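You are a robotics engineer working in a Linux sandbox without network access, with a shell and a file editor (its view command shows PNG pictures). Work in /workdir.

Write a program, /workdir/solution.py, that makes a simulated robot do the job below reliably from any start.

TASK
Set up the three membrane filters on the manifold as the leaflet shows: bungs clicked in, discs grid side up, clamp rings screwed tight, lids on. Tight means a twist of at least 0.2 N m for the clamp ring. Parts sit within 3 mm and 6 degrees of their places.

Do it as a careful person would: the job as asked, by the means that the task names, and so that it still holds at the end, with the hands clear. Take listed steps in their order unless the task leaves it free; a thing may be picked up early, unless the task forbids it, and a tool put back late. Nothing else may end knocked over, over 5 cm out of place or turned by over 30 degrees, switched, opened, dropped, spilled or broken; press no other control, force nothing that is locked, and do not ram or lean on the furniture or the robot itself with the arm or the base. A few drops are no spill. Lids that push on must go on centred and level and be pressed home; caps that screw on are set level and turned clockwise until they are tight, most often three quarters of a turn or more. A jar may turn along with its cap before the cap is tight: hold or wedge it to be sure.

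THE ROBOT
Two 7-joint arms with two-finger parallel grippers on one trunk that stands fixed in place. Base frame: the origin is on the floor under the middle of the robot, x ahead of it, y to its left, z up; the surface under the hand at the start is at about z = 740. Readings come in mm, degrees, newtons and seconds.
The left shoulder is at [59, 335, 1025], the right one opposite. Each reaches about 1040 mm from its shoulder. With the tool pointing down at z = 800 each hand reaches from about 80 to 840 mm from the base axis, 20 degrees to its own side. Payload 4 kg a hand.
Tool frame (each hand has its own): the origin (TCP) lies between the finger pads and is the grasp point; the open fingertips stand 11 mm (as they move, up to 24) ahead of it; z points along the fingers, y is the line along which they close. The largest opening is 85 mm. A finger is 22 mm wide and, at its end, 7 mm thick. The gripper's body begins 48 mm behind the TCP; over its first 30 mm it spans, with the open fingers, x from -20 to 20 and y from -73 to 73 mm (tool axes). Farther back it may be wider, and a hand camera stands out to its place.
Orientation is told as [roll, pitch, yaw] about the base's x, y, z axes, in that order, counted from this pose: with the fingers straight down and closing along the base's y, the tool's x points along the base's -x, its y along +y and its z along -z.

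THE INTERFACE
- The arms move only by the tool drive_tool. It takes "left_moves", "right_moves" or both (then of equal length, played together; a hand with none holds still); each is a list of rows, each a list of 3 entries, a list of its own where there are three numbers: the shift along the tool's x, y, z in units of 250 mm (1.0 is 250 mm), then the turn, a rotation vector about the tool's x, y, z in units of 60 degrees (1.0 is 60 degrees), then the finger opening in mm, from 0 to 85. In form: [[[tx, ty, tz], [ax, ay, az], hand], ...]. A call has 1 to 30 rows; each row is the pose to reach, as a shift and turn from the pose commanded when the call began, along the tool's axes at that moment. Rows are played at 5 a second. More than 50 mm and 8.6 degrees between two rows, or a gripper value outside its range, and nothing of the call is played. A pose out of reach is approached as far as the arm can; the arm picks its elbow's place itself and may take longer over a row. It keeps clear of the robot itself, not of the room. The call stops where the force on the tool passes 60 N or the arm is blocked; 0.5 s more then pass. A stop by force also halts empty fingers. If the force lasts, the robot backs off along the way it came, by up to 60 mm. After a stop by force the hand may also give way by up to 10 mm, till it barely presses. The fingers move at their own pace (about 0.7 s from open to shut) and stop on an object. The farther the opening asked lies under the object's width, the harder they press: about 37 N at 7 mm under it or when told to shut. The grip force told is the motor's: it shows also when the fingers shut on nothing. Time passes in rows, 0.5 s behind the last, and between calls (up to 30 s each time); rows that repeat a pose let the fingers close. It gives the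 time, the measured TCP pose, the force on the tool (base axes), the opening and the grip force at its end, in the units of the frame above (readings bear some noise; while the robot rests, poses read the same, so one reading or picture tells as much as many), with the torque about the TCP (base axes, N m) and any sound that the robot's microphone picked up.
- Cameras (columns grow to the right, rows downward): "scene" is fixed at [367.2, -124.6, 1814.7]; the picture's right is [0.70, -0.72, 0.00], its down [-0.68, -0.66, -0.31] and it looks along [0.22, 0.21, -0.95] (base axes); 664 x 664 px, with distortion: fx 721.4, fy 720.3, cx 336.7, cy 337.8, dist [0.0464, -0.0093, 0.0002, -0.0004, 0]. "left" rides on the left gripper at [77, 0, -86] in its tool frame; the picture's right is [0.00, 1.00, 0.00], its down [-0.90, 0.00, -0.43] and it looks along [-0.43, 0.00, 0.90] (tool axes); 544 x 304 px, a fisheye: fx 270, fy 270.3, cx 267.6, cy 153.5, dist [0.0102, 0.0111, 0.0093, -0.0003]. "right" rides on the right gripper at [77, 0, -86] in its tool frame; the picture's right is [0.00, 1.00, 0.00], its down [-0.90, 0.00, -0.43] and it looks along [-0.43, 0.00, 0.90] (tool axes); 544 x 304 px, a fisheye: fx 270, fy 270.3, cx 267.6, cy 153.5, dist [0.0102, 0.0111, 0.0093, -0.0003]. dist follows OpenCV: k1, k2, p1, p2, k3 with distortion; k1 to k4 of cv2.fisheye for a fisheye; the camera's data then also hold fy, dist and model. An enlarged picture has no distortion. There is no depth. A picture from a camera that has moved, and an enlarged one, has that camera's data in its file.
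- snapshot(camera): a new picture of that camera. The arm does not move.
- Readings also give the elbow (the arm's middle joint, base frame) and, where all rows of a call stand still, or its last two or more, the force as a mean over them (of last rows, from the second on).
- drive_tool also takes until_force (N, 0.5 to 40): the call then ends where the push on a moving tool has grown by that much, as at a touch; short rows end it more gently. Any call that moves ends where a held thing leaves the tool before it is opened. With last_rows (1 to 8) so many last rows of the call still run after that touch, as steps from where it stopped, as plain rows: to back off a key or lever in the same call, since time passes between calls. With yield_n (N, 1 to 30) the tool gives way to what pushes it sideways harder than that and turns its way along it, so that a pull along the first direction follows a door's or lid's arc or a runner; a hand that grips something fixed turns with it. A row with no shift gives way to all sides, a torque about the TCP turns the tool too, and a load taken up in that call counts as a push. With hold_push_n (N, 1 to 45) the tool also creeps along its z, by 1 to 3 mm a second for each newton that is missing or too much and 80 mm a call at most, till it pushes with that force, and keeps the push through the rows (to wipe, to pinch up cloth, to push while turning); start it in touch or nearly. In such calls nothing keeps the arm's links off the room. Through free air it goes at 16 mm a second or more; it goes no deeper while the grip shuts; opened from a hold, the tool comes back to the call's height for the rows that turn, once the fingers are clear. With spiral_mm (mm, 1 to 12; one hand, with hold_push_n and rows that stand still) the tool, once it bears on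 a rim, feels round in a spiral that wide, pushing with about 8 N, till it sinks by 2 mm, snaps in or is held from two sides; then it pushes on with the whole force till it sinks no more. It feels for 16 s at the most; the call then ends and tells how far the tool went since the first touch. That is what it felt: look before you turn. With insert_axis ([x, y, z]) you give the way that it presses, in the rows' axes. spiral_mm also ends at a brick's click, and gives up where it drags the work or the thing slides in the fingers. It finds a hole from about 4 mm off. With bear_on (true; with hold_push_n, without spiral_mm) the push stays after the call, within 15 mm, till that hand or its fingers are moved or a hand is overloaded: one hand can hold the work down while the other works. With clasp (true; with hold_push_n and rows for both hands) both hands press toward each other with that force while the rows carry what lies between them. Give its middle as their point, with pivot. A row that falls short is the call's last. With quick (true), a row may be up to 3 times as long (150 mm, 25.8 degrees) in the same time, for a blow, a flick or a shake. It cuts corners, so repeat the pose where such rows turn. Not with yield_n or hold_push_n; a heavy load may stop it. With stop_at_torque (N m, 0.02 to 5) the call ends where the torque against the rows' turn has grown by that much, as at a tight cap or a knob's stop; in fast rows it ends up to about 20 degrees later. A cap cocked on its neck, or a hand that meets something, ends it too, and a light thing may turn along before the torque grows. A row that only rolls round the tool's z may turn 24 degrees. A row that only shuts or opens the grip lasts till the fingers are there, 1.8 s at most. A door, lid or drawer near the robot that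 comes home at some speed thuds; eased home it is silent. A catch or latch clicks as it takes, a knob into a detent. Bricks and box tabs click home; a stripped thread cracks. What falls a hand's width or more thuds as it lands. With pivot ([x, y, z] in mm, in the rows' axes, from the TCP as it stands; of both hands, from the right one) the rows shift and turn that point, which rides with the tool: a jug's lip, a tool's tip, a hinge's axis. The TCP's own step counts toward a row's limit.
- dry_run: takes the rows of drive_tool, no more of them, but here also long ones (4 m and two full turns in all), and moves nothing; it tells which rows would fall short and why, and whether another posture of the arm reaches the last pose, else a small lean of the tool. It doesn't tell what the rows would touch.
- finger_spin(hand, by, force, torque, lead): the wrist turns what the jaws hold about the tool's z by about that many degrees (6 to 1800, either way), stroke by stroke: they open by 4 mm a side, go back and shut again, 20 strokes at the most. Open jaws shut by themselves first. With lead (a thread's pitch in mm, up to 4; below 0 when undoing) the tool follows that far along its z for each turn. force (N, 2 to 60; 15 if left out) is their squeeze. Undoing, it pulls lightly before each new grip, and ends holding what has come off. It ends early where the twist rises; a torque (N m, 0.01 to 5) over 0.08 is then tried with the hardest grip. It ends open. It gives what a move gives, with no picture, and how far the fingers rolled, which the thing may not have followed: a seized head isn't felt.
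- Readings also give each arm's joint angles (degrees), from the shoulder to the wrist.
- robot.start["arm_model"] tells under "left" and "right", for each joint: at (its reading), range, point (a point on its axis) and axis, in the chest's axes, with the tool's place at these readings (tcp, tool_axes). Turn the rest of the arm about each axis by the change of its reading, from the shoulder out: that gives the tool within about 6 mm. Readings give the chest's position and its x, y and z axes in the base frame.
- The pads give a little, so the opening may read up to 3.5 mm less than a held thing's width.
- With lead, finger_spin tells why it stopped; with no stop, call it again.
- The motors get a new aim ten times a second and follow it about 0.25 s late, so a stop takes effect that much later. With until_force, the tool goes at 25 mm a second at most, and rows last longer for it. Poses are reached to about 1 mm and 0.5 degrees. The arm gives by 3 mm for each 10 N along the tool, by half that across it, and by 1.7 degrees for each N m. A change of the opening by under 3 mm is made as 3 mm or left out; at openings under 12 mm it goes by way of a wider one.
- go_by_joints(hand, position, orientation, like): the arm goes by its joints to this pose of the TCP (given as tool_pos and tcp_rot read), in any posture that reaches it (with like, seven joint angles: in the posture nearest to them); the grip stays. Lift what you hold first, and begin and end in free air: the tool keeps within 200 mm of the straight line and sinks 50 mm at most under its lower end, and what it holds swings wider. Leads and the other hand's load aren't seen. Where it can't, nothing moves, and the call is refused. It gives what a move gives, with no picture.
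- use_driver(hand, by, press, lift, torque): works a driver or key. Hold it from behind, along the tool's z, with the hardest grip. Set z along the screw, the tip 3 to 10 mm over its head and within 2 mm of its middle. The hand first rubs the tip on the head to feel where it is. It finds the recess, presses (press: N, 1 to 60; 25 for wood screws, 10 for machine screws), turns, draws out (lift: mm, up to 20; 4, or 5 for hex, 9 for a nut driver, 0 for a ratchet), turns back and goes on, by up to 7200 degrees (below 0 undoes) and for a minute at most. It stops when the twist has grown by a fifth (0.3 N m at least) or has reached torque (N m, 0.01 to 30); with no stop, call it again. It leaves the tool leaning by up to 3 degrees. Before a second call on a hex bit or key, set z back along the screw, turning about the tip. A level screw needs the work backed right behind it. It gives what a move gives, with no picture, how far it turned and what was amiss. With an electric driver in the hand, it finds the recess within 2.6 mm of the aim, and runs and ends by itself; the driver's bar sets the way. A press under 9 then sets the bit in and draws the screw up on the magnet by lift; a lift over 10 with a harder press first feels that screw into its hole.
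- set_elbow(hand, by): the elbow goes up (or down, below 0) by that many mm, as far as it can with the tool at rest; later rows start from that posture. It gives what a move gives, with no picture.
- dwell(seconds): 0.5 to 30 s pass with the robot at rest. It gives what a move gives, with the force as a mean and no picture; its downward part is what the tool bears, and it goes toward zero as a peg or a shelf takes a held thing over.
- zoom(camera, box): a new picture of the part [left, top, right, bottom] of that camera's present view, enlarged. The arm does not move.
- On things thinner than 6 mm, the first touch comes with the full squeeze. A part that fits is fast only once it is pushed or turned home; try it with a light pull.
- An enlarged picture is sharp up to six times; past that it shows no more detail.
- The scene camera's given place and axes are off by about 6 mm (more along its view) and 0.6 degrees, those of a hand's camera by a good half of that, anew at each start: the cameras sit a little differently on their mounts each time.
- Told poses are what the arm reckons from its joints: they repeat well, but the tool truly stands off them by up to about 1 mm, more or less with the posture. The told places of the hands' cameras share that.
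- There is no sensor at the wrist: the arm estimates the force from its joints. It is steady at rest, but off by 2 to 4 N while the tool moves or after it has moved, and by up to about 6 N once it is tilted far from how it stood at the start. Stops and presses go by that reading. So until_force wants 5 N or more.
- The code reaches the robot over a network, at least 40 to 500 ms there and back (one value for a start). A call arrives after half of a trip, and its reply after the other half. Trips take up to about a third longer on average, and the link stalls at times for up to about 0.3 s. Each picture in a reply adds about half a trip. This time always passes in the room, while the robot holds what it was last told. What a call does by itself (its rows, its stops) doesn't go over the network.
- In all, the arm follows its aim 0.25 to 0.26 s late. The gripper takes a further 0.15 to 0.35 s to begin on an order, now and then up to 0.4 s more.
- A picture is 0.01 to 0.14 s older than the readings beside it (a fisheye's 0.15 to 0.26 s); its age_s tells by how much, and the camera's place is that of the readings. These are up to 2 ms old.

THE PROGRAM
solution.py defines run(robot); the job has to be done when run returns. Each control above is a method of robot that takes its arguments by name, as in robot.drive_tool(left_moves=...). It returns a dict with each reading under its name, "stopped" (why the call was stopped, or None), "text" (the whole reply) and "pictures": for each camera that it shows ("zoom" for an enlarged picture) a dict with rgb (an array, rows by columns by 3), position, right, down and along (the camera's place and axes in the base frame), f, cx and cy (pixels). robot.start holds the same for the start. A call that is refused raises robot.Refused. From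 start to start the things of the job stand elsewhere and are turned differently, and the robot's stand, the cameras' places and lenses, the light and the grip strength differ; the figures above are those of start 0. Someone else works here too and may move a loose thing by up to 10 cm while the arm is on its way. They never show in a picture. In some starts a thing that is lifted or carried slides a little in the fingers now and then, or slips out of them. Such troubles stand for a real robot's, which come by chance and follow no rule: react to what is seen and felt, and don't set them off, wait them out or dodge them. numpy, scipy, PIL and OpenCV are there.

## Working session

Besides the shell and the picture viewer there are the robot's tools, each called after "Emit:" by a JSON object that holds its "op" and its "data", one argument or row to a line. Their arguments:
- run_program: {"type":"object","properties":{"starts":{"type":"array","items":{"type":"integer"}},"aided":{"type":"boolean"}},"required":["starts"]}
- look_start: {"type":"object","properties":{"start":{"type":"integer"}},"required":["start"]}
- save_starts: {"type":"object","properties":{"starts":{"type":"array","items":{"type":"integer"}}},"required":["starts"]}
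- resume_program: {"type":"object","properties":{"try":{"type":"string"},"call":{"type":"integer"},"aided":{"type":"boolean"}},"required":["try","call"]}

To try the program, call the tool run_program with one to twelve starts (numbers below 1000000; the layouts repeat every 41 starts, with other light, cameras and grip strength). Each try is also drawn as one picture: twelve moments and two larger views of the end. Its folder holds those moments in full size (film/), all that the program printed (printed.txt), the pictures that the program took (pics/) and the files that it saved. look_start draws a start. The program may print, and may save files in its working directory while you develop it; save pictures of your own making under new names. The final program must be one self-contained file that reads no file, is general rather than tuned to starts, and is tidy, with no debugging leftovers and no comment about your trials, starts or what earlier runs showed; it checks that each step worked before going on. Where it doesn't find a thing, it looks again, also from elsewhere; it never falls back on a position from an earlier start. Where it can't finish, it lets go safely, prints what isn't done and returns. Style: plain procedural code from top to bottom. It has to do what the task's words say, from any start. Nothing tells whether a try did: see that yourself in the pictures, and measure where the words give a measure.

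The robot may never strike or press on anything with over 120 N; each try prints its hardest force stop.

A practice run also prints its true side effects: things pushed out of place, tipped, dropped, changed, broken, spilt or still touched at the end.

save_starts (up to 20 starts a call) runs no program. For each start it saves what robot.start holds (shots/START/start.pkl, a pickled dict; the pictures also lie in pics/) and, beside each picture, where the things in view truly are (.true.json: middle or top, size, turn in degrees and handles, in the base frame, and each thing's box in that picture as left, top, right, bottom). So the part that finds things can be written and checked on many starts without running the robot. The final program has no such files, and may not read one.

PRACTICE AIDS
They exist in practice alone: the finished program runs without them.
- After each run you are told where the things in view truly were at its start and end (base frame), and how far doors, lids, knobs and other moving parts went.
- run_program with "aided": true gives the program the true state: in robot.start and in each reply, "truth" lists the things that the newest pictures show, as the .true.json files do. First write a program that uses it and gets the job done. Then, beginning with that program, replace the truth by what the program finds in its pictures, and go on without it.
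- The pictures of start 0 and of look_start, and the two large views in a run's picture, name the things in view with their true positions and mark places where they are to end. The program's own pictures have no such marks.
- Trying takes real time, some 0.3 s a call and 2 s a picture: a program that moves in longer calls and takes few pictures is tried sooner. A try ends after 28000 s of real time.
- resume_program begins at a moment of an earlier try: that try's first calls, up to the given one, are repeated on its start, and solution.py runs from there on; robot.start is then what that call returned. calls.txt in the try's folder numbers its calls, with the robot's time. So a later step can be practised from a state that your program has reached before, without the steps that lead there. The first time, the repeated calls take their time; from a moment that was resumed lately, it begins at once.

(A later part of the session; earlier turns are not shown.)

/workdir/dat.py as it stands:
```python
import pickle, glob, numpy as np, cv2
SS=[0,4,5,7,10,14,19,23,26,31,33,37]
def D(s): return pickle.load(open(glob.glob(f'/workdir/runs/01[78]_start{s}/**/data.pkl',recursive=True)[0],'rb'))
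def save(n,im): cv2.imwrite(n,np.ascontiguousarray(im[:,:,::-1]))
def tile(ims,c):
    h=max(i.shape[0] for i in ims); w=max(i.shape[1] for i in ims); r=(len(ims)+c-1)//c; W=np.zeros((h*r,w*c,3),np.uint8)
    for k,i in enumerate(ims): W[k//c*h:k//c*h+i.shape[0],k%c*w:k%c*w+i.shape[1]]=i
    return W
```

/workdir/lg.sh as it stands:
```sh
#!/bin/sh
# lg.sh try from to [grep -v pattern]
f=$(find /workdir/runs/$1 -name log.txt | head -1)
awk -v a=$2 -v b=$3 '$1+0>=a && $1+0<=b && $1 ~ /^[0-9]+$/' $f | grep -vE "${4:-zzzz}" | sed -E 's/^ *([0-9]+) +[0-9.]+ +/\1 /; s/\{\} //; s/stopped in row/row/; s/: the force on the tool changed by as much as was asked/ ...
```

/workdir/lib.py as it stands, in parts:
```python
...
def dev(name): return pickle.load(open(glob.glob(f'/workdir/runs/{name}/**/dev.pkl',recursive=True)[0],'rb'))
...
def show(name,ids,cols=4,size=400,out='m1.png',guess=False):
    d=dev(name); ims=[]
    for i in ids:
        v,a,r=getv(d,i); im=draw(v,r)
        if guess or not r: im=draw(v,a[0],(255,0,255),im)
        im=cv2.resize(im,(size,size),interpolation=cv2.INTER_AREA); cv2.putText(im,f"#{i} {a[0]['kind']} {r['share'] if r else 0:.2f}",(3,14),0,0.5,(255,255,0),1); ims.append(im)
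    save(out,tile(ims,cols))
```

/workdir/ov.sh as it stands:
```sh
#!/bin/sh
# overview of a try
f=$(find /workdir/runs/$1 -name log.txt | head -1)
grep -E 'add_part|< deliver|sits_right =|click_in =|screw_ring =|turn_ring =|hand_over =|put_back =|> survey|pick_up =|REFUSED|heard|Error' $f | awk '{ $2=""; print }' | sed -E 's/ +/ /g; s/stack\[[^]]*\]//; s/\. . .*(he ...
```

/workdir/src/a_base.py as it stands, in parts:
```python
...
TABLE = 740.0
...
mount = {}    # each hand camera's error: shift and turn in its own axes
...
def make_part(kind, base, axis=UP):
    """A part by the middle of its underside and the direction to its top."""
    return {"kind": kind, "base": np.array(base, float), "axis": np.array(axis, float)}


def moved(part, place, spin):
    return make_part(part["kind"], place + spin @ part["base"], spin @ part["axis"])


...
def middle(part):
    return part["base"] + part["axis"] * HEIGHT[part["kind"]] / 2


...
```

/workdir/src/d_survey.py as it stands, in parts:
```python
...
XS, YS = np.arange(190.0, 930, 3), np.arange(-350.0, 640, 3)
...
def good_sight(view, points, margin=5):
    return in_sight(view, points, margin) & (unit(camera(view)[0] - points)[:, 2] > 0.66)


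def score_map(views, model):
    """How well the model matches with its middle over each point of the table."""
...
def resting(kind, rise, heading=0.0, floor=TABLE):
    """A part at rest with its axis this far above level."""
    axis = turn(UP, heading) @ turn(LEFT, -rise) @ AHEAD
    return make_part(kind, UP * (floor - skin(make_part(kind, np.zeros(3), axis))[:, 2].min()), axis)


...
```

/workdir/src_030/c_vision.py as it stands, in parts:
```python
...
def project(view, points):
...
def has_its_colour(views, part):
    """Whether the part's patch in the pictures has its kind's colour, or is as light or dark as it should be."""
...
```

View /workdir/m1.png

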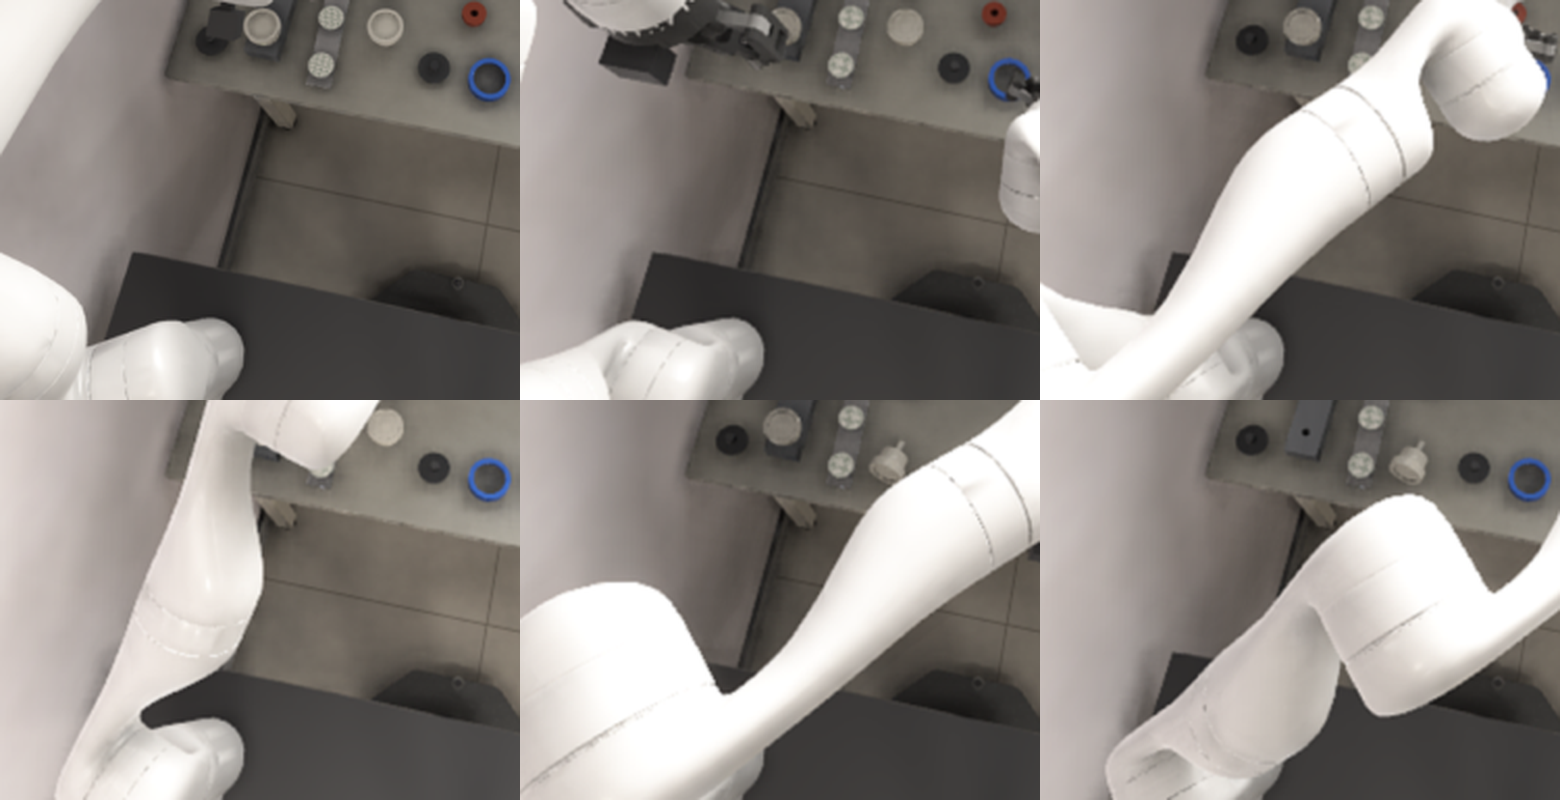

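```bash
cd /workdir; sed -n '252,345p' runs/037_start238/log.txt | cut -c1-190 | grep -v locate
```

```text
 163  269.0 < add_part = None
 163  269.0 > click_in  stack[745.3 99.3 0.0]
 163  269.0  > hover  stack[745.3 99.3 0.0] 0 820.00
 164  269.0   . d l [744.7, 98.9, 868.5] [-0.1, 12.5, 164.5] F [0.6, 2.4, 0.8] op 0.0 58.5 q3 0.2 
 165  271.1    . g l [742.4, 99.7, 877.3] [0.2, 12.1, 165.1] F [-1.0, -0.3, 1.5] op 0.0 58.4 q3 0.2 
 165  272.0   < travel  left [18.9 56.6 0.0 47.8 0.9 63.7 -4.2] = True
 165  272.0  < hover = (left,[742.1 100.1 846.0],M)
 166  272.0  . d l [741.5, 100.5, 857.0] [0.2, 12.0, 165.1] F [0.1, -0.3, 1.1] op 0.0 58.5 q3 0.2 
 167  273.6   . d l [741.6, 100.3, 850.6] [0.2, 12.0, 165.1] F [0.7, 2.6, 1.1] op 0.0 58.3 q3 0.2 
 168  274.8   . d l [741.9, 100.0, 846.9] [0.2, 12.0, 165.0] F [2.1, 1.9, 0.6] op 0.0 58.5 q3 0.2 TOUCH
 169  276.1   . d l [742.0, 100.2, 846.9] [0.2, 12.0, 165.1] F [1.6, 2.7, 1.4] op 0.0 58.4 q3 0.2 TOUCH
 169  277.4  < feel_along  left [742.1 100.1 846.0] [-0.0 -0.0 -1.0] (5,-5) 6 = 0.86
 170  277.4  . d l [742.7, 99.6, 846.6] [0.1, 12.4, 165.1] F [-1.8, 1.6, 10.0] op 0.0 62.7 q3 0.2 
 171  278.6  . d l [742.7, 99.6, 846.5] [0.1, 12.4, 165.1] F [-6.0, 3.0, 18.5] op 0.0 62.4 q3 0.2 
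 172  279.9  . d l [742.6, 99.6, 846.4] [0.2, 12.5, 165.1] F [-9.0, 3.5, 26.2] op 0.0 62.9 q3 0.2 
 173  281.1  . d l [742.2, 100.1, 845.3] [0.2, 12.6, 165.1] F [-12.7, 4.8, 32.9] op 0.0 62.5 q3 0.2 heard: snap 
 174  282.3  . d l [741.3, 100.0, 874.2] [0.2, 12.1, 165.1] F [0.9, 2.2, 0.1] op 0.0 59.0 q3 0.2 
 174  284.0 < click_in = True
 174  284.0 > add_part  bung stack[744.7 5.1 0.0]
 174  284.0  > fetch  bung stack[744.7 5.1 0.0]
 174  284.0   > pick_up  bung@[661.0 445.0 740.0]^[0.0 0.0] sc0.96 stack[744.7 5.1 0.0]
 174  284.0    > reach_for  bung@[661.0 445.0 740.0]^[0.0 0.0] sc0.96 stack[744.7 5.1 0.0]
 174  284.0     < plan_grasp bung@[661.0 445.0 740.0]^[0.0 0.0] sc0.96 stack[744.7 5.1 0.0] (left,right) = (left,0,24,[-2.8 40.5 0.0 90.5 29.1 34.2 -64.3])
 175  284.0     . d l [741.4, 100.0, 874.0] [0.2, 12.1, 165.1] F [1.0, 1.8, 0.4] op 47.6 0.2 q3 0.2 
 176  285.7      . g l [658.3, 442.3, 890.2] [-0.1, 24.1, -135.0] F [0.5, 1.3, 0.4] op 47.6 0.1 q3 1.0 
 177  289.3      . d l [658.9, 442.4, 856.3] [-0.1, 24.2, -135.1] F [0.7, 0.6, 1.1] op 47.6 0.0 q3 2.8 
 177  290.2     < travel  left [-2.8 40.5 0.0 90.5 29.1 34.2 -64.3] = True
 178  290.2     . d l [658.2, 442.5, 855.6] [-0.2, 24.1, -135.1] F [1.4, 0.4, 1.2] op 47.6 0.1 q3 2.8 
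 180  291.0     . d l [658.5, 442.7, 797.5] [0.1, 24.5, -135.0] F [0.0, 1.2, 3.1] op 47.6 0.0 q3 6.7 
 181  292.7     . d l [658.2, 442.6, 797.5] [0.1, 24.4, -134.9] F [0.0, 1.3, 3.3] op 47.6 0.1 q3 6.6 
 183  293.5     . d l [658.2, 442.6, 797.5] [0.1, 24.4, -134.9] F [0.0, 1.3, 3.3] op 47.6 0.1 q3 6.6 
 183  294.7    < reach_for = (left,0,24)
 184  294.7     . d l [657.8, 442.8, 785.5] [0.1, 24.4, -135.0] F [0.5, 0.6, 2.0] op 47.6 0.1 q3 7.4 
 185  295.9     . d l [658.0, 442.7, 781.7] [0.1, 24.4, -135.0] F [-0.7, 1.1, 2.6] op 47.6 0.2 q3 7.6 
 185  296.8    < feel_along  left [657.8 442.9 782.1] [-0.0 -0.0 -1.0] (4,0) 8 = -0.36
 186  296.8     . d l [658.1, 442.7, 781.8] [0.1, 24.5, -135.0] F [-0.8, 0.9, 3.1] op 32.0 12.3 q3 7.7 
 186  298.2    < close_on  left bung@[660.2 445.2 739.7]^[-0.2 -0.2] sh0.82 sc0.96 0 = True
 187  298.2    . d l [657.2, 442.8, 856.6] [0.1, 24.4, -134.9] F [1.0, 0.8, -0.1] op 32.0 12.7 q3 2.6 
 187  300.0   < pick_up = (left,0)
 187  300.0   > deliver  left stack[744.7 5.1 0.0]
 188  300.0     . g l [723.3, 250.0, 894.0] [-1.6, 22.2, -170.9] F [-1.0, 0.3, 1.1] op 32.0 12.5 q3 1.8 
 189  302.7     . g l [716.3, 20.5, 947.6] [0.1, 24.0, 150.0] F [0.5, 1.8, -0.4] op 32.0 13.2 q3 -1.2 
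 190  305.3     . d l [717.4, 20.7, 878.4] [0.1, 24.2, 150.0] F [1.1, 0.2, 1.7] op 32.0 12.1 q3 -1.5 
 190  306.3    < travel  left [24.1 49.1 0.0 67.3 -3.8 39.6 8.1] = True
 191  306.3     . d l [716.4, 21.0, 877.9] [0.1, 24.1, 150.0] F [0.9, 0.3, 1.7] op 32.0 12.4 q3 -1.5 
 192  307.2    < measure_load  left = 0.89
 193  307.2    < measure_stack  left socket stack[742.8 4.4 0.0] = True
 194  307.2    . d l [739.4, 6.4, 866.1] [0.2, 24.8, 150.0] F [0.5, 2.1, 0.1] op 32.0 12.5 q3 -1.4 
 194  310.0    > wriggle_in  left [739.3 6.4 833.5] 14.00
 195  310.0      . d l [739.2, 7.0, 850.7] [0.2, 24.8, 150.0] F [-1.3, 0.6, 1.3] op 34.5 26.0 q3 -1.5 
 195  311.5     < feel_along  left [739.3 6.4 850.5] [-0.0 -0.0 -1.0] (0) 6 = 0.23
 196  311.5     . d l [739.4, 6.8, 840.8] [-0.2, 25.1, 150.1] F [1.4, 1.3, 1.4] op 34.5 26.4 q3 -1.5 
 197  315.5      . d l [740.1, 6.3, 836.7] [0.1, 25.2, 150.1] F [2.0, 1.7, 1.5] op 34.5 26.5 q3 -1.9 TOUCH
 198  317.2      . d l [740.0, 6.2, 836.7] [0.1, 25.2, 150.1] F [2.8, 1.0, 1.5] op 34.5 27.5 q3 -1.9 TOUCH
 198  318.4     < feel_along  left [739.3 6.4 833.5] [-0.0 -0.0 -1.0] (-4) 6 = 3.23
 198  318.4    < wriggle_in = True
 199  318.4    . d l [739.9, 6.3, 836.6] [0.1, 25.2, 150.1] F [2.6, 1.1, 0.9] op 44.5 0.1 q3 -1.9 
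 200  319.7    . d l [739.5, 6.4, 869.4] [0.1, 25.2, 150.1] F [0.2, 1.6, 0.4] op 44.5 0.1 q3 -1.8 
 200  321.7   < deliver = True
 200  321.7  < fetch = left
 200  321.7  > sits_right  left bung stack[742.8 4.4 0.0]
 201  321.7   . d l [739.5, 6.4, 869.3] [0.1, 25.2, 150.1] F [0.1, 1.6, 0.3] op 70.5 0.1 q3 -1.8 
 202  322.9   . d l [739.5, 6.4, 869.3] [0.1, 25.2, 150.1] F [0.2, 1.6, 0.3] op 70.5 0.0 q3 -1.8 
 203  323.7  < sits_right = True
 203  323.7 < add_part = None
 203  323.7 > click_in  stack[742.8 4.4 0.0]
 203  323.7  > hover  stack[742.8 4.4 0.0] 0 820.00
 204  323.7   . d l [739.5, 6.4, 869.3] [0.1, 25.2, 150.1] F [0.2, 1.5, 0.3] op 0.0 58.5 q3 -1.8 
 205  325.8    . g l [735.2, 8.7, 876.5] [0.0, 24.1, 150.1] F [0.7, 1.6, 0.1] op 0.0 58.6 q3 -1.6 
 205  326.8   < travel  left [24.4 52.3 0.0 60.7 -3.3 43.2 7.5] = True
 205  326.8  < hover = (left,[735.1 8.8 846.7],M)
 206  326.8  . d l [734.9, 8.9, 858.6] [0.0, 24.1, 150.1] F [0.7, 0.2, -0.9] op 0.0 58.4 q3 -1.7 
 207  327.8   . d l [735.2, 8.6, 851.2] [0.0, 24.0, 150.1] F [0.3, 0.7, 0.4] op 0.0 58.8 q3 -1.7 
 208  328.9   . d l [735.2, 8.7, 847.8] [0.0, 24.1, 150.1] F [-0.2, 0.7, 1.3] op 0.0 62.9 q3 -1.7 TOUCH
 209  330.2   . d l [735.4, 8.5, 847.8] [0.0, 24.0, 150.1] F [0.2, 1.3, 2.1] op 0.0 63.3 q3 -1.7 TOUCH
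 209  331.5  < feel_along  left [735.1 8.8 846.7] [-0.0 -0.0 -1.0] (5,-5) 6 = 1.14
 210  331.5  . d l [735.7, 8.2, 847.7] [0.0, 24.2, 150.1] F [-2.9, 2.9, 9.6] op 0.0 62.5 q3 -1.7 
 211  332.8  . d l [735.6, 8.3, 847.5] [0.0, 24.5, 150.1] F [-5.7, 3.7, 16.9] op 0.0 62.6 q3 -1.8 
 212  334.0  . d l [735.6, 8.2, 847.4] [-0.1, 24.6, 150.1] F [-10.6, 6.8, 25.3] op 0.0 62.1 q3 -1.7 
 213  335.2  . d l [735.5, 8.3, 847.3] [-0.1, 24.7, 150.1] F [-14.7, 8.8, 32.8] op 0.0 62.9 q3 -1.7 
 214  336.5  . d l [735.1, 8.3, 846.0] [-0.2, 24.8, 150.0] F [-16.9, 9.7, 37.2] op 0.0 62.7 q3 -1.7 heard: snap 
 215  337.5  . d l [735.3, 8.5, 868.9] [0.0, 24.0, 150.1] F [1.7, 1.2, -0.3] op 0.0 58.4 q3 -1.8 
 215  339.2 < click_in = True
 215  339.2 > add_part  holder stack[747.8 194.3 0.0]
 215  339.2  > fetch  holder stack[747.8 194.3 0.0]
 215  339.2   > pick_up  holder@[847.0 337.0 742.0]^[0.0 0.0] sc0.91 stack[747.8 194.3 0.0]
 215  339.2    > reach_for  holder@[847.0 337.0 742.0]^[0.0 0.0] sc0.91 stack[747.8 194.3 0.0]
 215  339.2     < plan_grasp holder@[847.0 337.0 742.0]^[0.0 0.0] sc0.91 stack[747.8 194.3 0.0] (left,right) = (left,0,24,[-0.7 58.5 0.0 48.8 -0.4 48.8 0.9])
```

```bash
cd /workdir; ./ov.sh 037_start231 | cut -c1-700 | head -12; W=210 ./lg.sh 037_start231 215 325 'grep -v " \. "' | grep -v "travel\|hover\|step_aside\|measure_stack" | cut -c1-230 | head -70
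```

```text
2 survey_room;77 survey_room
97 add_part bung ;111 pick_up=(left,0);111 heard FORCED DROP bung;114 put_back=None;114 survey;143 sits_right=False;153 pick_up=None;153 survey;185 sits_right=False;205 pick_up=(left,0);217 deliver=True;220 sits_right=True;220 add_part=None;229 heard: snap;230 click_in=True
230 add_part bung ;244 pick_up=(left,0);257 deliver=True;260 sits_right=True;260 add_part=None;270 heard: snap;271 click_in=True
271 add_part bung ;280 pick_up=None;280 survey;308 sits_right=False;320 pick_up=None;320 survey;348 sits_right=False;360 pick_up=None;360 survey;388 sits_right=False;400 pick_up=None;400 survey;428 sits_right=False;440 pick_up=None;440 survey;468 sits_right=False;480 pick_up=None;480 survey;508 sits_right=False;510 add_part=None
510 add_part holder ;523 pick_up=(left,0);534 deliver=True;537 sits_right=True;537 add_part=None
537 add_part holder ;551 pick_up=(left,0);562 deliver=True;565 sits_right=True;565 add_part=None
565 add_part disc ;580 pick_up=(left,0);580 heard FORCED DROP disc;583 put_back=None;583 survey;611 sits_right=False;631 pick_up=(left,1);654 hand_over=True;667 deliver=True;670 sits_right=True;670 add_part=None
670 add_part disc ;687 pick_up=(left,0);687 heard FORCED DROP disc;690 put_back=None;690 survey;718 sits_right=False;739 pick_up=(left,1);760 hand_over=True;774 deliver=True;777 sits_right=True;777 add_part=None
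777 add_part funnel ;790 pick_up=(right,0);800 deliver=True;803 sits_right=True;803 add_part=None
803 add_part funnel ;817 pick_up=(right,0);817 heard FORCED DROP funnel;820 put_back=None;820 survey;849 sits_right=False;866 pick_up=(right,0);877 deliver=True;880 sits_right=True;880 add_part=None
880 add_part ring ;896 pick_up=(left,0);907 deliver=True;910 sits_right=True;910 add_part=None;961 turn_ring=True;974 screw_ring=True
974 add_part ring ;988 pick_up=(left,0);999 deliver=True;1002 sits_right=True;1002 add_part=None;1062 turn_ring=True;1074 screw_ring=True
215 . d l [484.3,164.5,837.2] [-0.4,-13.5,150.0] F [-1.5,0.3,1.2] op 34.4 23.0 TOUCH
215 < feel_along left [483.9 164.8 835.6] [-0.0 -0.0 -1.0] (-4) 6 = 1.62
215 < wriggle_in = True
216 . d l [484.3,164.5,837.2] [-0.4,-13.5,150.0] F [-1.5,0.3,0.4] op 45.0 0.0 
217 . d l [483.7,164.5,869.7] [-0.4,-13.4,150.0] F [-1.4,-1.5,-0.6] op 45.0 0.0 
217 < deliver = True
217 < fetch = left
217 > sits_right left bung stack[484.0 164.8 0.0]
218 . d l [483.6,164.6,869.5] [-0.4,-13.5,150.0] F [-1.4,-1.6,-0.6] op 70.7 0.0 
219 . d l [483.6,164.7,869.5] [-0.4,-13.5,150.0] F [-1.4,-1.5,-0.6] op 70.7 0.1 
220 < locate bung@[484.0 164.8 794.0]^[0.0 0.0] 4 2 () = bung@[484.2 164.7 795.2]^[0.0 -0.1] sh0.67 #41
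220 < sits_right = True
220 < add_part = None
220 > click_in stack[484.0 164.8 0.0]
221 . g r [340.6,-429.4,1119.9] [0.0,-0.1,-179.8] F [0.4,-0.2,0.5] op 70.4 0.0 
222 . d l [483.6,164.6,869.5] [-0.4,-13.5,150.0] F [-1.4,-1.6,-0.6] op 0.0 44.2 
223 . g l [484.1,164.4,874.0] [-0.2,-0.3,164.9] F [-0.6,-1.2,-2.1] op 0.0 44.4 
224 . d l [483.7,164.5,855.9] [0.1,0.1,164.9] F [-0.8,0.8,0.5] op 0.0 44.4 
225 . d l [483.8,164.6,848.7] [0.1,0.1,164.8] F [-0.4,-0.8,3.1] op 0.0 44.3 
226 . d l [484.2,164.4,844.8] [0.1,0.1,164.8] F [-0.9,-0.3,2.4] op 0.0 44.0 TOUCH
227 . d l [484.1,164.5,844.8] [0.1,0.1,164.8] F [-0.3,-0.1,1.5] op 0.0 44.9 TOUCH
227 < feel_along left [484.0 164.8 844.3] [-0.0 -0.0 -1.0] (5,-5) 6 = 0.52
228 . d l [484.2,164.5,844.5] [0.1,0.1,164.8] F [-3.5,1.4,14.5] op 0.0 47.1 
229 . d l [484.1,164.7,843.7] [0.1,0.1,164.8] F [-5.9,1.2,26.7] op 0.0 46.9 heard: snap 
230 . d l [483.9,165.2,886.3] [0.2,0.2,164.8] F [-1.0,-2.1,-0.8] op 0.0 44.7 
230 < click_in = True
230 > add_part bung stack[484.0 70.0 0.0]
230 > fetch bung stack[484.0 70.0 0.0]
230 > pick_up bung@[346.0 451.0 740.0]^[0.0 0.0] stack[484.0 70.0 0.0]
230 > reach_for bung@[346.0 451.0 740.0]^[0.0 0.0] stack[484.0 70.0 0.0]
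230 < plan_grasp bung@[346.0 451.0 740.0]^[0.0 0.0] stack[484.0 70.0 0.0] (left,right) = (left,0,-14,[-10.0 21.3 0.0 124.7 20.4 40.6 53.7])
231 . g r [340.6,-429.4,1119.9] [0.0,-0.1,-179.8] F [1.2,-0.3,-0.2] op 70.4 0.1 
232 . d l [484.0,165.2,885.9] [0.2,0.1,164.8] F [-1.0,-2.0,-0.8] op 47.7 0.2 
233 . g l [440.4,331.5,867.5] [-4.7,-6.3,143.7] F [1.3,-0.2,-0.1] op 47.7 0.0 
234 . g l [345.4,450.8,855.7] [0.1,-13.8,120.0] F [0.4,-1.4,-0.1] op 47.7 0.0 
235 . d l [345.6,450.5,855.5] [0.1,-13.8,120.0] F [0.4,-1.4,-0.1] op 47.7 0.1 
236 < locate bung@[346.0 451.0 740.0]^[0.0 0.0] 14 1 = bung@[345.3 450.8 739.9]^[0.1 -0.1] sh0.73 #42
236 < locate bung@[346.0 451.0 740.0]^[0.0 0.0] 14 30 ([1.0 0.0 -0.0],[0.7 0.7 -0.0],[0.0 1.0 -0.0],[-0.7 0.7 0.0]) = bung@[345.2 450.9 739.9]^[0.2 -0.3] sh0.75 #43
236 < locate bung@[346.0 451.0 766.0]^[-0.0 -0.0]v 14 3 = bung@[345.4 450.6 780.6]^[-0.1 0.1]v sh0.46 #44
237 . d l [344.7,450.5,797.4] [0.0,-14.3,120.1] F [0.1,1.0,1.8] op 47.7 0.0 
238 . d l [345.6,450.3,797.2] [0.0,-14.3,120.1] F [-1.0,0.4,1.4] op 47.7 0.0 
239 < locate bung@[345.3 450.8 739.9]^[0.1 -0.1] sh0.73 6 1 = bung@[345.3 451.0 740.3]^[0.0 -0.0] sh0.70 #45
239 < locate bung@[345.3 450.8 739.9]^[0.1 -0.1] sh0.73 6 30 ([1.0 0.0 -0.0],[0.7 0.7 0.0],[0.0 1.0 0.0],[-0.7 0.7 0.0]) = bung@[345.3 451.0 740.3]^[0.0 -0.0] sh0.70 #46
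239 < locate bung@[345.3 450.7 765.9]^[-0.1 0.1]v 6 3 = None #47
240 . d l [345.6,450.3,797.2] [0.0,-14.3,120.1] F [-1.0,0.4,1.4] op 47.7 0.1 
240 < reach_for = (left,0,-14)
241 . d l [345.4,450.6,786.0] [0.0,-14.3,120.1] F [0.8,-1.1,1.7] op 47.7 0.1 
242 . d l [345.3,450.6,781.6] [0.0,-14.3,120.1] F [0.3,-1.6,1.3] op 47.7 0.1 
242 < feel_along left [345.4 450.8 782.2] [-0.0 -0.0 -1.0] (4,0) 8 = -0.55
243 . d l [345.5,450.6,782.0] [-0.1,-14.3,120.1] F [0.3,-1.6,2.1] op 32.5 12.2 
243 < close_on left bung@[345.3 451.0 740.3]^[0.0 -0.0] sh0.70 0 = True
244 . d l [345.2,450.8,858.0] [-0.1,-14.2,120.1] F [0.7,-0.2,-0.6] op 32.5 11.9 
244 < pick_up = (left,0)
244 > deliver left stack[484.0 70.0 0.0]
245 . g l [465.9,300.8,882.3] [-2.3,-13.0,138.0] F [-1.0,-0.5,-0.8] op 32.5 11.9 
246 . g l [475.2,74.1,912.8] [-0.1,-14.1,150.4] F [0.2,1.6,-1.0] op 32.5 11.7 
247 . d l [475.7,74.4,877.6] [0.0,-14.1,150.4] F [-1.3,-0.5,0.3] op 32.5 12.1 
248 . d l [475.8,74.4,878.0] [0.0,-14.1,150.4] F [-0.8,-1.3,-0.6] op 32.5 11.9 
249 < locate bung@[475.4 74.5 835.9]^[-0.1 0.2] 5 4 = bung@[473.1 75.6 834.3]^[0.8 -0.2] sh0.67 #48
249 < locate bung@[475.4 74.5 835.9]^[-0.1 0.2] 14 30 ([-0.5 -0.9 -0.0]) = bung@[473.1 75.6 834.3]^[0.8 -0.2] sh0.67 #49
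249 < measure_load left = 0.84
250 < locate socket@[484.0 70.0 788.0]^[0.0 0.0] 8 0.50 = socket@[482.4 70.0 788.1]^[0.1 -0.1] sh0.70 #50
251 . d l [482.4,69.6,867.5] [-0.4,-13.3,150.5] F [0.1,-1.3,1.9] op 32.5 12.0 
251 > wriggle_in left [482.6 69.9 835.5] 14.00
252 . d l [482.4,69.8,852.3] [-0.4,-13.4,150.5] F [-0.3,0.0,0.4] op 32.5 12.1 
252 < feel_along left [482.6 69.9 852.5] [-0.0 -0.0 -1.0] (0) 6 = -0.20
253 . d l [482.8,69.9,842.4] [-0.1,-13.2,150.5] F [-1.3,-0.1,0.7] op 34.1 17.5 
254 . d l [482.6,70.2,837.3] [-0.1,-13.3,150.4] F [-0.9,-0.5,2.5] op 34.7 26.7 TOUCH
255 . d l [482.8,70.1,837.3] [-0.1,-13.2,150.4] F [-0.4,-0.4,2.2] op 34.7 26.7 TOUCH
255 < feel_along left [482.6 69.9 835.5] [-0.0 -0.0 -1.0] (-4) 6 = 1.80
```

```bash
cd /workdir; awk '$1>=271 && $1<=322' runs/037_start231/log.txt | grep -v " \. \|travel\|hover\|step_aside\|measure_stack" | cut -c1-230 | head -50; grep -n "find_parts" -A1 runs/037_start231/log.txt | grep -o "bung@[^|]*|\|find_parts" | head -40 | tr '\n' ' '
```

```text
 271  523.9 < click_in = True
 271  523.9 > add_part  bung stack[480.7 -24.9 0.0]
 271  523.9  > fetch  bung stack[480.7 -24.9 0.0]
 271  523.9   > pick_up  bung@[490.0 304.0 740.0]^[0.0 0.0] sc0.56 stack[480.7 -24.9 0.0]
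 271  523.9    > reach_for  bung@[490.0 304.0 740.0]^[0.0 0.0] sc0.56 stack[480.7 -24.9 0.0]
 271  523.9     < plan_grasp bung@[490.0 304.0 740.0]^[0.0 0.0] sc0.56 stack[480.7 -24.9 0.0] (left,right) = (left,0,0,[3.3 30.2 0.0 105.6 -0.0 44.2 -3.3])
 277  531.1     < locate {} bung@[490.0 304.0 740.0]^[0.0 0.0] sc0.56 14 1 = None #52
 277  531.1     < locate {} bung@[490.0 304.0 740.0]^[0.0 0.0] sc0.56 14 30 ([1.0 0.0 -0.0],[0.7 0.7 -0.0],[0.0 1.0 -0.0],[-0.7 0.7 0.0]) = None #53
 277  531.1     < locate {} bung@[490.0 304.0 766.0]^[-0.0 -0.0]v 14 3 = None #54
 280  534.7     < locate {} bung@[490.0 304.0 740.0]^[0.0 0.0] sc0.56 14 1 = None #55
 280  534.7     < locate {} bung@[490.0 304.0 740.0]^[0.0 0.0] sc0.56 14 30 ([1.0 0.0 -0.0],[0.7 0.7 -0.0],[0.0 1.0 -0.0],[-0.7 0.7 0.0]) = None #56
 280  534.7     < locate {} bung@[490.0 304.0 766.0]^[-0.0 -0.0]v 14 3 = None #57
 280  534.7    < reach_for = None
 280  534.7   < pick_up = None
 280  534.7  < fetch = None
 280  534.7  > survey 
 300  565.2   < find_manifold list9 = True
 300  565.2   < find_parts list9 = None 
 300  565.2  < survey = None
 300  565.2  > review  stack[482.3 -25.0 0.0]
 303  600.7   > sits_right  left bung stack[482.3 -25.0 0.0]
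 305  601.7    < locate {} bung@[482.3 -25.0 794.0]^[0.0 0.0] 4 2 () = None #58
 305  601.7    < locate {} bung@[482.3 -25.0 794.0]^[0.0 0.0] 14 30 ([1.0 0.0 0.0],[0.7 0.7 0.0],[0.0 1.0 0.0],[-0.7 0.7 0.0]) = bung@[479.3 -25.2 779.7]^[1.6 -0.4] sh0.44 #59
 308  605.4    < locate {} bung@[482.3 -25.0 794.0]^[0.0 0.0] 4 2 () = bung@[480.2 -25.4 789.6]^[-0.0 0.3] sh0.35 #60
 308  605.4    < locate {} bung@[482.3 -25.0 794.0]^[0.0 0.0] 14 30 ([1.0 0.0 0.0],[0.7 0.7 0.0],[0.0 1.0 0.0],[-0.7 0.7 0.0]) = bung@[480.0 -24.7 780.0]^[1.1 -1.5] sh0.49 #61
 308  605.4   < sits_right = False
 310  608.2    < locate {} socket@[482.3 -25.0 788.0]^[0.0 0.0] 8 0.50 = socket@[481.0 -25.4 788.0]^[0.0 -0.0] sh0.82 #62
 310  608.2  < review = None
 310  608.2  > fetch  bung stack[481.1 -25.4 0.0]
 310  608.2   > pick_up  bung@[490.0 304.0 740.0]^[0.0 0.0] sc0.43 stack[481.1 -25.4 0.0]
 310  608.2    > reach_for  bung@[490.0 304.0 740.0]^[0.0 0.0] sc0.43 stack[481.1 -25.4 0.0]
 310  608.2     < plan_grasp bung@[490.0 304.0 740.0]^[0.0 0.0] sc0.43 stack[481.1 -25.4 0.0] (left,right) = (left,0,0,[3.3 30.2 0.0 105.6 -0.0 44.2 -3.3])
 317  617.8     < locate {} bung@[490.0 304.0 740.0]^[0.0 0.0] sc0.43 14 1 = None #63
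 317  617.8     < locate {} bung@[490.0 304.0 740.0]^[0.0 0.0] sc0.43 14 30 ([1.0 0.0 -0.0],[0.7 0.7 -0.0],[0.0 1.0 -0.0],[-0.7 0.7 0.0]) = None #64
 317  617.8     < locate {} bung@[490.0 304.0 766.0]^[-0.0 -0.0]v 14 3 = None #65
 320  621.8     < locate {} bung@[490.0 304.0 740.0]^[0.0 0.0] sc0.43 14 1 = None #66
 320  621.8     < locate {} bung@[490.0 304.0 740.0]^[0.0 0.0] sc0.43 14 30 ([1.0 0.0 -0.0],[0.7 0.7 -0.0],[0.0 1.0 -0.0],[-0.7 0.7 0.0]) = None #67
 320  621.8     < locate {} bung@[490.0 304.0 766.0]^[-0.0 -0.0]v 14 3 = None #68
 320  621.8    < reach_for = None
 320  621.8   < pick_up = None
 320  621.8  < fetch = None
 320  621.8  > survey 
find_parts bung@[481.0 283.0 740.0]^[0.0 0.0] sc0.99 | bung@[418.0 442.0 740.0]^[0.0 0.0] sc0.97 | bung@[346.0 448.0 740.0]^[0.0 0.0] sc0.90 | find_parts bung@[481.0 286.0 740.0]^[0.0 0.0] sc1.04 | bung@[346.0 451.0 740.0]^[0.0 0.0] sc0.94 | bung@[418.0 445.0 740.0]^[0.0 0.0] sc0.91 | find_parts bung@[418.0 445.0 740.0]^[0.0 0.0] sc0.91 | bung@[346.0 451.0 740.0]^[0.0 0.0] sc0.91 | bung@[490.0 304.0 740.0]^[0.0 0.0] sc0.66 | find_parts bung@[346.0 451.0 740.0]^[0.0 0.0] sc0.91 | bung@[418.0 448.0 740.0]^[0.0 0.0] sc0.90 | bung@[490.0 304.0 740.0]^[0.0 0.0] sc0.56 | find_parts find_parts find_parts find_parts find_parts find_parts find_parts find_parts find_parts find_parts find_parts find_parts find_parts find_parts find_parts find_parts find_parts find_parts find_parts find_parts find_parts 
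```

```bash
cd /workdir; python3 - <<'E'
from lib import *
show('037_start231',[52,55,63,66],cols=4,size=380,guess=True)
E
```

```text
(no output)
```

View /workdir/m1.png

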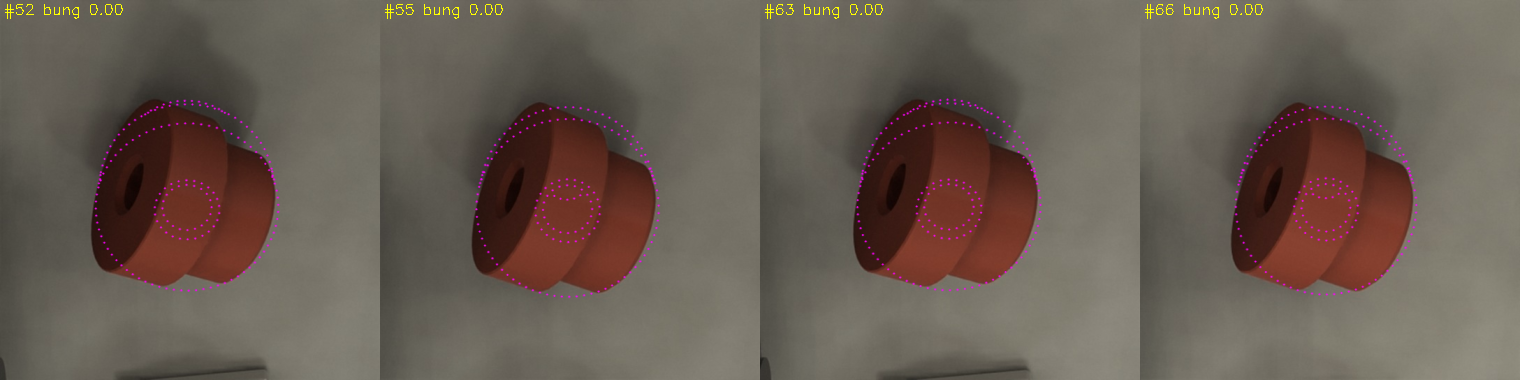

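```bash
cd /workdir; ./ov.sh 037_start228 | cut -c1-600 | grep -n disc | head -8; python3 - <<'E'
from lib import *
d=dev('037_start228'); print(len(d['S']))
views,m,stacks=d['S'][-1]; mount['left']=m
p=make_part('disc',(635,308,744))
ims=[]
for views,m,stacks in d['S'][-3:]:
  for v in views:
    if good_sight(v,middle(p)[None])[0]:
        c=project(v,middle(p)[None])[0].astype(int)
        im=cv2.copyMakeBorder(v['rgb'],60,60,60,60,0)[c[1]:c[1]+120,c[0]:c[0]+120]
        ims.append(cv2.resize(im,(300,300),interpolation=cv2.INTER_CUBIC))
save('m1.png',tile(ims[:10],5))
E
```

```text
8:382 add_part disc ;395 pick_up=(left,0);395 heard FORCED DROP disc;398 put_back=None;398 survey;424 sits_right=False;443 pick_up=(left,0);454 deliver=True;457 sits_right=True;457 add_part=None
9:457 add_part disc ;470 pick_up=(left,0);481 deliver=True;484 sits_right=True;484 add_part=None
10:484 add_part disc ;511 pick_up=(left,0);511 heard FORCED DROP disc;514 put_back=None;514 survey;540 sits_right=False;542 survey;569 sits_right=False;571 survey;598 sits_right=False;600 survey;627 sits_right=False;629 survey;656 sits_right=False;658 survey;685 sits_right=False;687 add_part=None
17:1072 add_part disc ;1072 survey;1101 sits_right=False;1103 survey;1133 sits_right=False;1135 survey;1164 sits_right=False;1166 survey;1196 sits_right=False;1198 survey;1228 sits_right=False;1230 survey;1259 sits_right=False;1261 add_part=None;1280 sits_right=False
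18:1282 add_part disc ;1282 survey;1311 sits_right=False;1313 survey;1343 sits_right=False;1345 survey;1374 sits_right=False;1376 survey;1406 sits_right=False;1408 survey;1438 sits_right=False;1440 survey;1469 sits_right=False;1471 add_part=None;1490 sits_right=False;
24
```

View /workdir/m1.png

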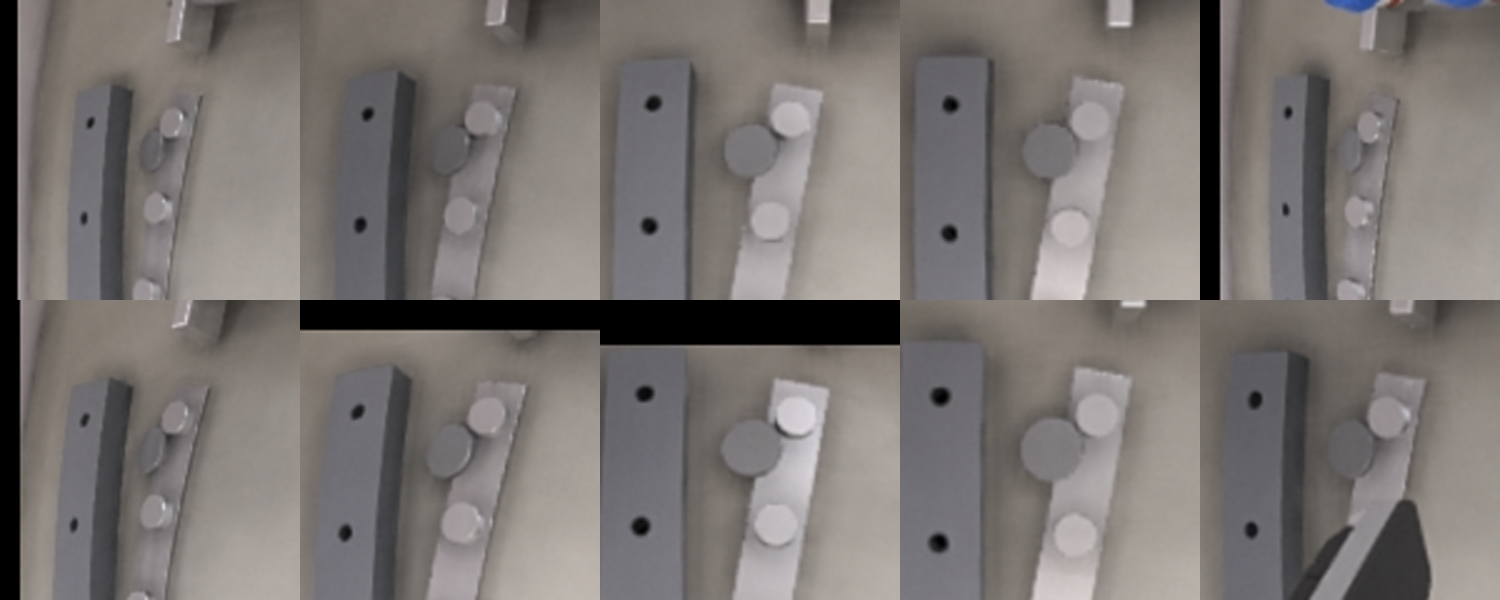

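```bash
cd /workdir; python3 - <<'E'
from lib import *
d=dev('037_start228')
for views,m,stacks in d['S'][-3:]:
    mount['left']=m
    views=[dict(v) for v in views]
    for model in (resting('disc',90),resting('disc',90,floor=TABLE+4),resting('disc',90,floor=TABLE+15)):
        s=score_map(views,model)/0.78
        i,j=np.argmin(abs(XS-635)),np.argmin(abs(YS-308))
        w=s[i-4:i+5,j-4:j+5]; a,b=np.unravel_index(w.argmax(),w.shape)
        part=moved(model,np.array([XS[i-4+a],YS[j-4+b],0])-middle(model)*[1,1,0],np.eye(3))
        print(round(w.max(),2),part['base'],has_its_colour([v for v in views if good_sight(v,middle(part)[None])[0]],part),end=' | ')
    print()
E
awk '$1>=484 && $1<=512' runs/037_start228/log.txt | grep -v " \. \|travel\|hover\|measure_stack" | cut -c1-220 | head -40
```

```text
0.49 [637. 307. 740.] True | 0.47 [634. 307. 744.] True | 0.39 [634. 304. 755.] True | 
0.55 [637. 307. 740.] True | 0.54 [637. 310. 744.] True | 0.49 [634. 307. 755.] True | 
0.53 [637. 307. 740.] True | 0.52 [637. 304. 744.] True | 0.45 [634. 304. 755.] True | 
 484  761.9   < locate {} disc@[759.2 121.0 850.0]^[0.0 0.0] 4 2 () = disc@[759.3 121.3 850.0]^[-0.7 0.2] sh0.68 #107
 484  761.9   < shows_grid {} disc@[759.3 121.3 850.0]^[-0.7 0.2] sh0.68 = True
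 484  761.9  < sits_right = True
 484  761.9 < add_part = None
 484  761.9 > add_part  disc stack[760.0 26.0 0.0]
 484  761.9  > fetch  disc stack[760.0 26.0 0.0]
 484  761.9   > pick_up  disc@[658.0 283.0 755.0]^[0.0 0.0] sc1.10 stack[760.0 26.0 0.0]
 484  761.9    > reach_for  disc@[658.0 283.0 755.0]^[0.0 0.0] sc1.10 stack[760.0 26.0 0.0]
 484  761.9     < plan_grasp disc@[658.0 283.0 755.0]^[0.0 0.0] sc1.10 stack[760.0 26.0 0.0] (left,right) = (left,0,24,[15.1 42.1 0.0 87.1 31.3 42.7 -81.9])
 490  771.3     < locate {} disc@[658.0 283.0 755.0]^[0.0 0.0] sc1.10 14 1 = disc@[655.5 281.7 755.4]^[-0.0 -0.0] sh0.63 #108
 490  771.3     < locate {} disc@[658.0 283.0 755.0]^[0.0 0.0] sc1.10 14 30 ([1.0 0.0 -0.0],[0.7 0.7 -0.0],[0.0 1.0 -0.0],[-0.7 0.7 0.0]) = disc@[654.6 281.5 755.7]^[12.8 4.6] sh0.78 #109
 490  771.3     < shows_grid {} disc@[654.6 281.5 755.7]^[12.8 4.6] sh0.78 = True
 490  771.3     < plan_grasp disc@[654.6 281.5 755.7]^[12.8 4.6] sh0.78 sc1.10 stack[760.0 26.0 0.0] (left,right) = (left,0,24,[6.8 43.0 0.0 80.4 6.3 47.4 -30.5])
 493  777.4     < locate {} disc@[654.6 281.5 755.7]^[12.8 4.6] sh0.78 sc1.10 14 1 = disc@[652.0 281.3 747.0]^[12.7 4.5] sh0.66 #110
 493  777.4     < locate {} disc@[654.6 281.5 755.7]^[12.8 4.6] sh0.78 sc1.10 14 30 ([0.9 0.3 -0.2],[0.4 0.9 -0.2],[-0.3 0.9 -0.0],[-0.9 0.4 0.2]) = disc@[654.7 281.7 753.0]^[3.0 1.0] sh0.61 #111
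 493  777.4     < shows_grid {} disc@[652.0 281.3 747.0]^[12.7 4.5] sh0.66 = True
 493  777.4     < plan_grasp disc@[652.0 281.3 747.0]^[12.7 4.5] sh0.66 sc1.10 stack[760.0 26.0 0.0] (left,right) = (left,0,24,[6.9 42.7 0.0 81.2 6.4 46.9 -30.7])
 496  781.1     < locate {} disc@[652.0 281.3 747.0]^[12.7 4.5] sh0.66 sc1.10 14 1 = disc@[652.0 281.1 747.2]^[12.7 4.5] sh0.65 #112
 496  781.1     < locate {} disc@[652.0 281.3 747.0]^[12.7 4.5] sh0.66 sc1.10 14 30 ([0.9 0.3 -0.2],[0.4 0.9 -0.2],[-0.3 0.9 -0.0],[-0.9 0.4 0.2]) = disc@[655.2 281.6 754.9]^[0.9 0.6] sh0.70 #113
 496  781.1     < shows_grid {} disc@[652.0 281.1 747.2]^[12.7 4.5] sh0.65 = True
 499  785.0     < locate {} disc@[652.0 281.1 747.2]^[12.7 4.5] sh0.65 sc1.10 6 1 = disc@[649.9 281.5 746.2]^[12.6 4.6] sh0.49 #114
 499  785.0     < locate {} disc@[652.0 281.1 747.2]^[12.7 4.5] sh0.65 sc1.10 6 30 ([0.9 0.3 -0.2],[0.4 0.9 -0.2],[-0.3 0.9 -0.0],[-0.9 0.4 0.2]) = disc@[654.1 281.8 752.5]^[2.7 0.8] sh0.60 #115
 499  785.0     < shows_grid {} disc@[654.1 281.8 752.5]^[2.7 0.8] sh0.60 = True
 499  785.0     < plan_grasp disc@[654.1 281.8 752.5]^[2.7 0.8] sh0.60 sc1.10 stack[760.0 26.0 0.0] (left,right) = (left,0,24,[12.2 39.9 0.0 90.5 25.0 36.6 -60.6])
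 503  790.2     < locate {} disc@[654.1 281.8 752.5]^[2.7 0.8] sh0.60 sc1.10 14 1 = disc@[655.3 281.8 755.0]^[2.8 0.9] sh0.74 #116
 503  790.2     < locate {} disc@[654.1 281.8 752.5]^[2.7 0.8] sh0.60 sc1.10 14 30 ([1.0 0.0 -0.0],[0.7 0.7 -0.0],[-0.0 1.0 -0.0],[-0.7 0.7 0.0]) = disc@[654.4 281.6 755.0]^[14.5 4.2] sh0.75 #117
 503  790.2     < locate {} disc@[655.3 281.8 755.0]^[0.0 0.0] 3 0.50 = disc@[655.4 281.8 755.0]^[-0.0 0.0] sh0.59 #118
 503  790.2     < shows_grid {} disc@[655.4 281.8 755.0]^[-0.0 0.0] sh0.59 = True
 506  793.9     < locate {} disc@[655.4 281.8 755.0]^[-0.0 0.0] sh0.59 sc1.10 6 1 = disc@[655.6 281.8 755.0]^[-0.1 -0.0] sh0.66 #119
 506  793.9     < locate {} disc@[655.4 281.8 755.0]^[-0.0 0.0] sh0.59 sc1.10 6 30 ([1.0 0.0 0.0],[0.7 0.7 0.0],[0.0 1.0 -0.0],[-0.7 0.7 -0.0]) = disc@[655.5 281.7 754.9]^[2.4 2.3] sh0.76 #120
 506  793.9     < locate {} disc@[655.5 281.7 755.0]^[0.0 0.0] 3 0.50 = disc@[655.6 281.8 755.0]^[-0.0 -0.0] sh0.66 #121
 506  793.9     < shows_grid {} disc@[655.6 281.8 755.0]^[-0.0 -0.0] sh0.66 = True
 507  795.5    < reach_for = (left,0,24)
 509  797.6    < feel_along  left [653.0 280.3 780.8] [-0.0 -0.0 -1.0] (4,0) 8 = -0.24
 510  798.9    < close_on  left disc@[655.6 281.8 755.0]^[-0.0 -0.0] sh0.66 sc1.10 0 = True
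 511  800.6   < pick_up = (left,0)
 511  800.6   heard FORCED DROP disc
```

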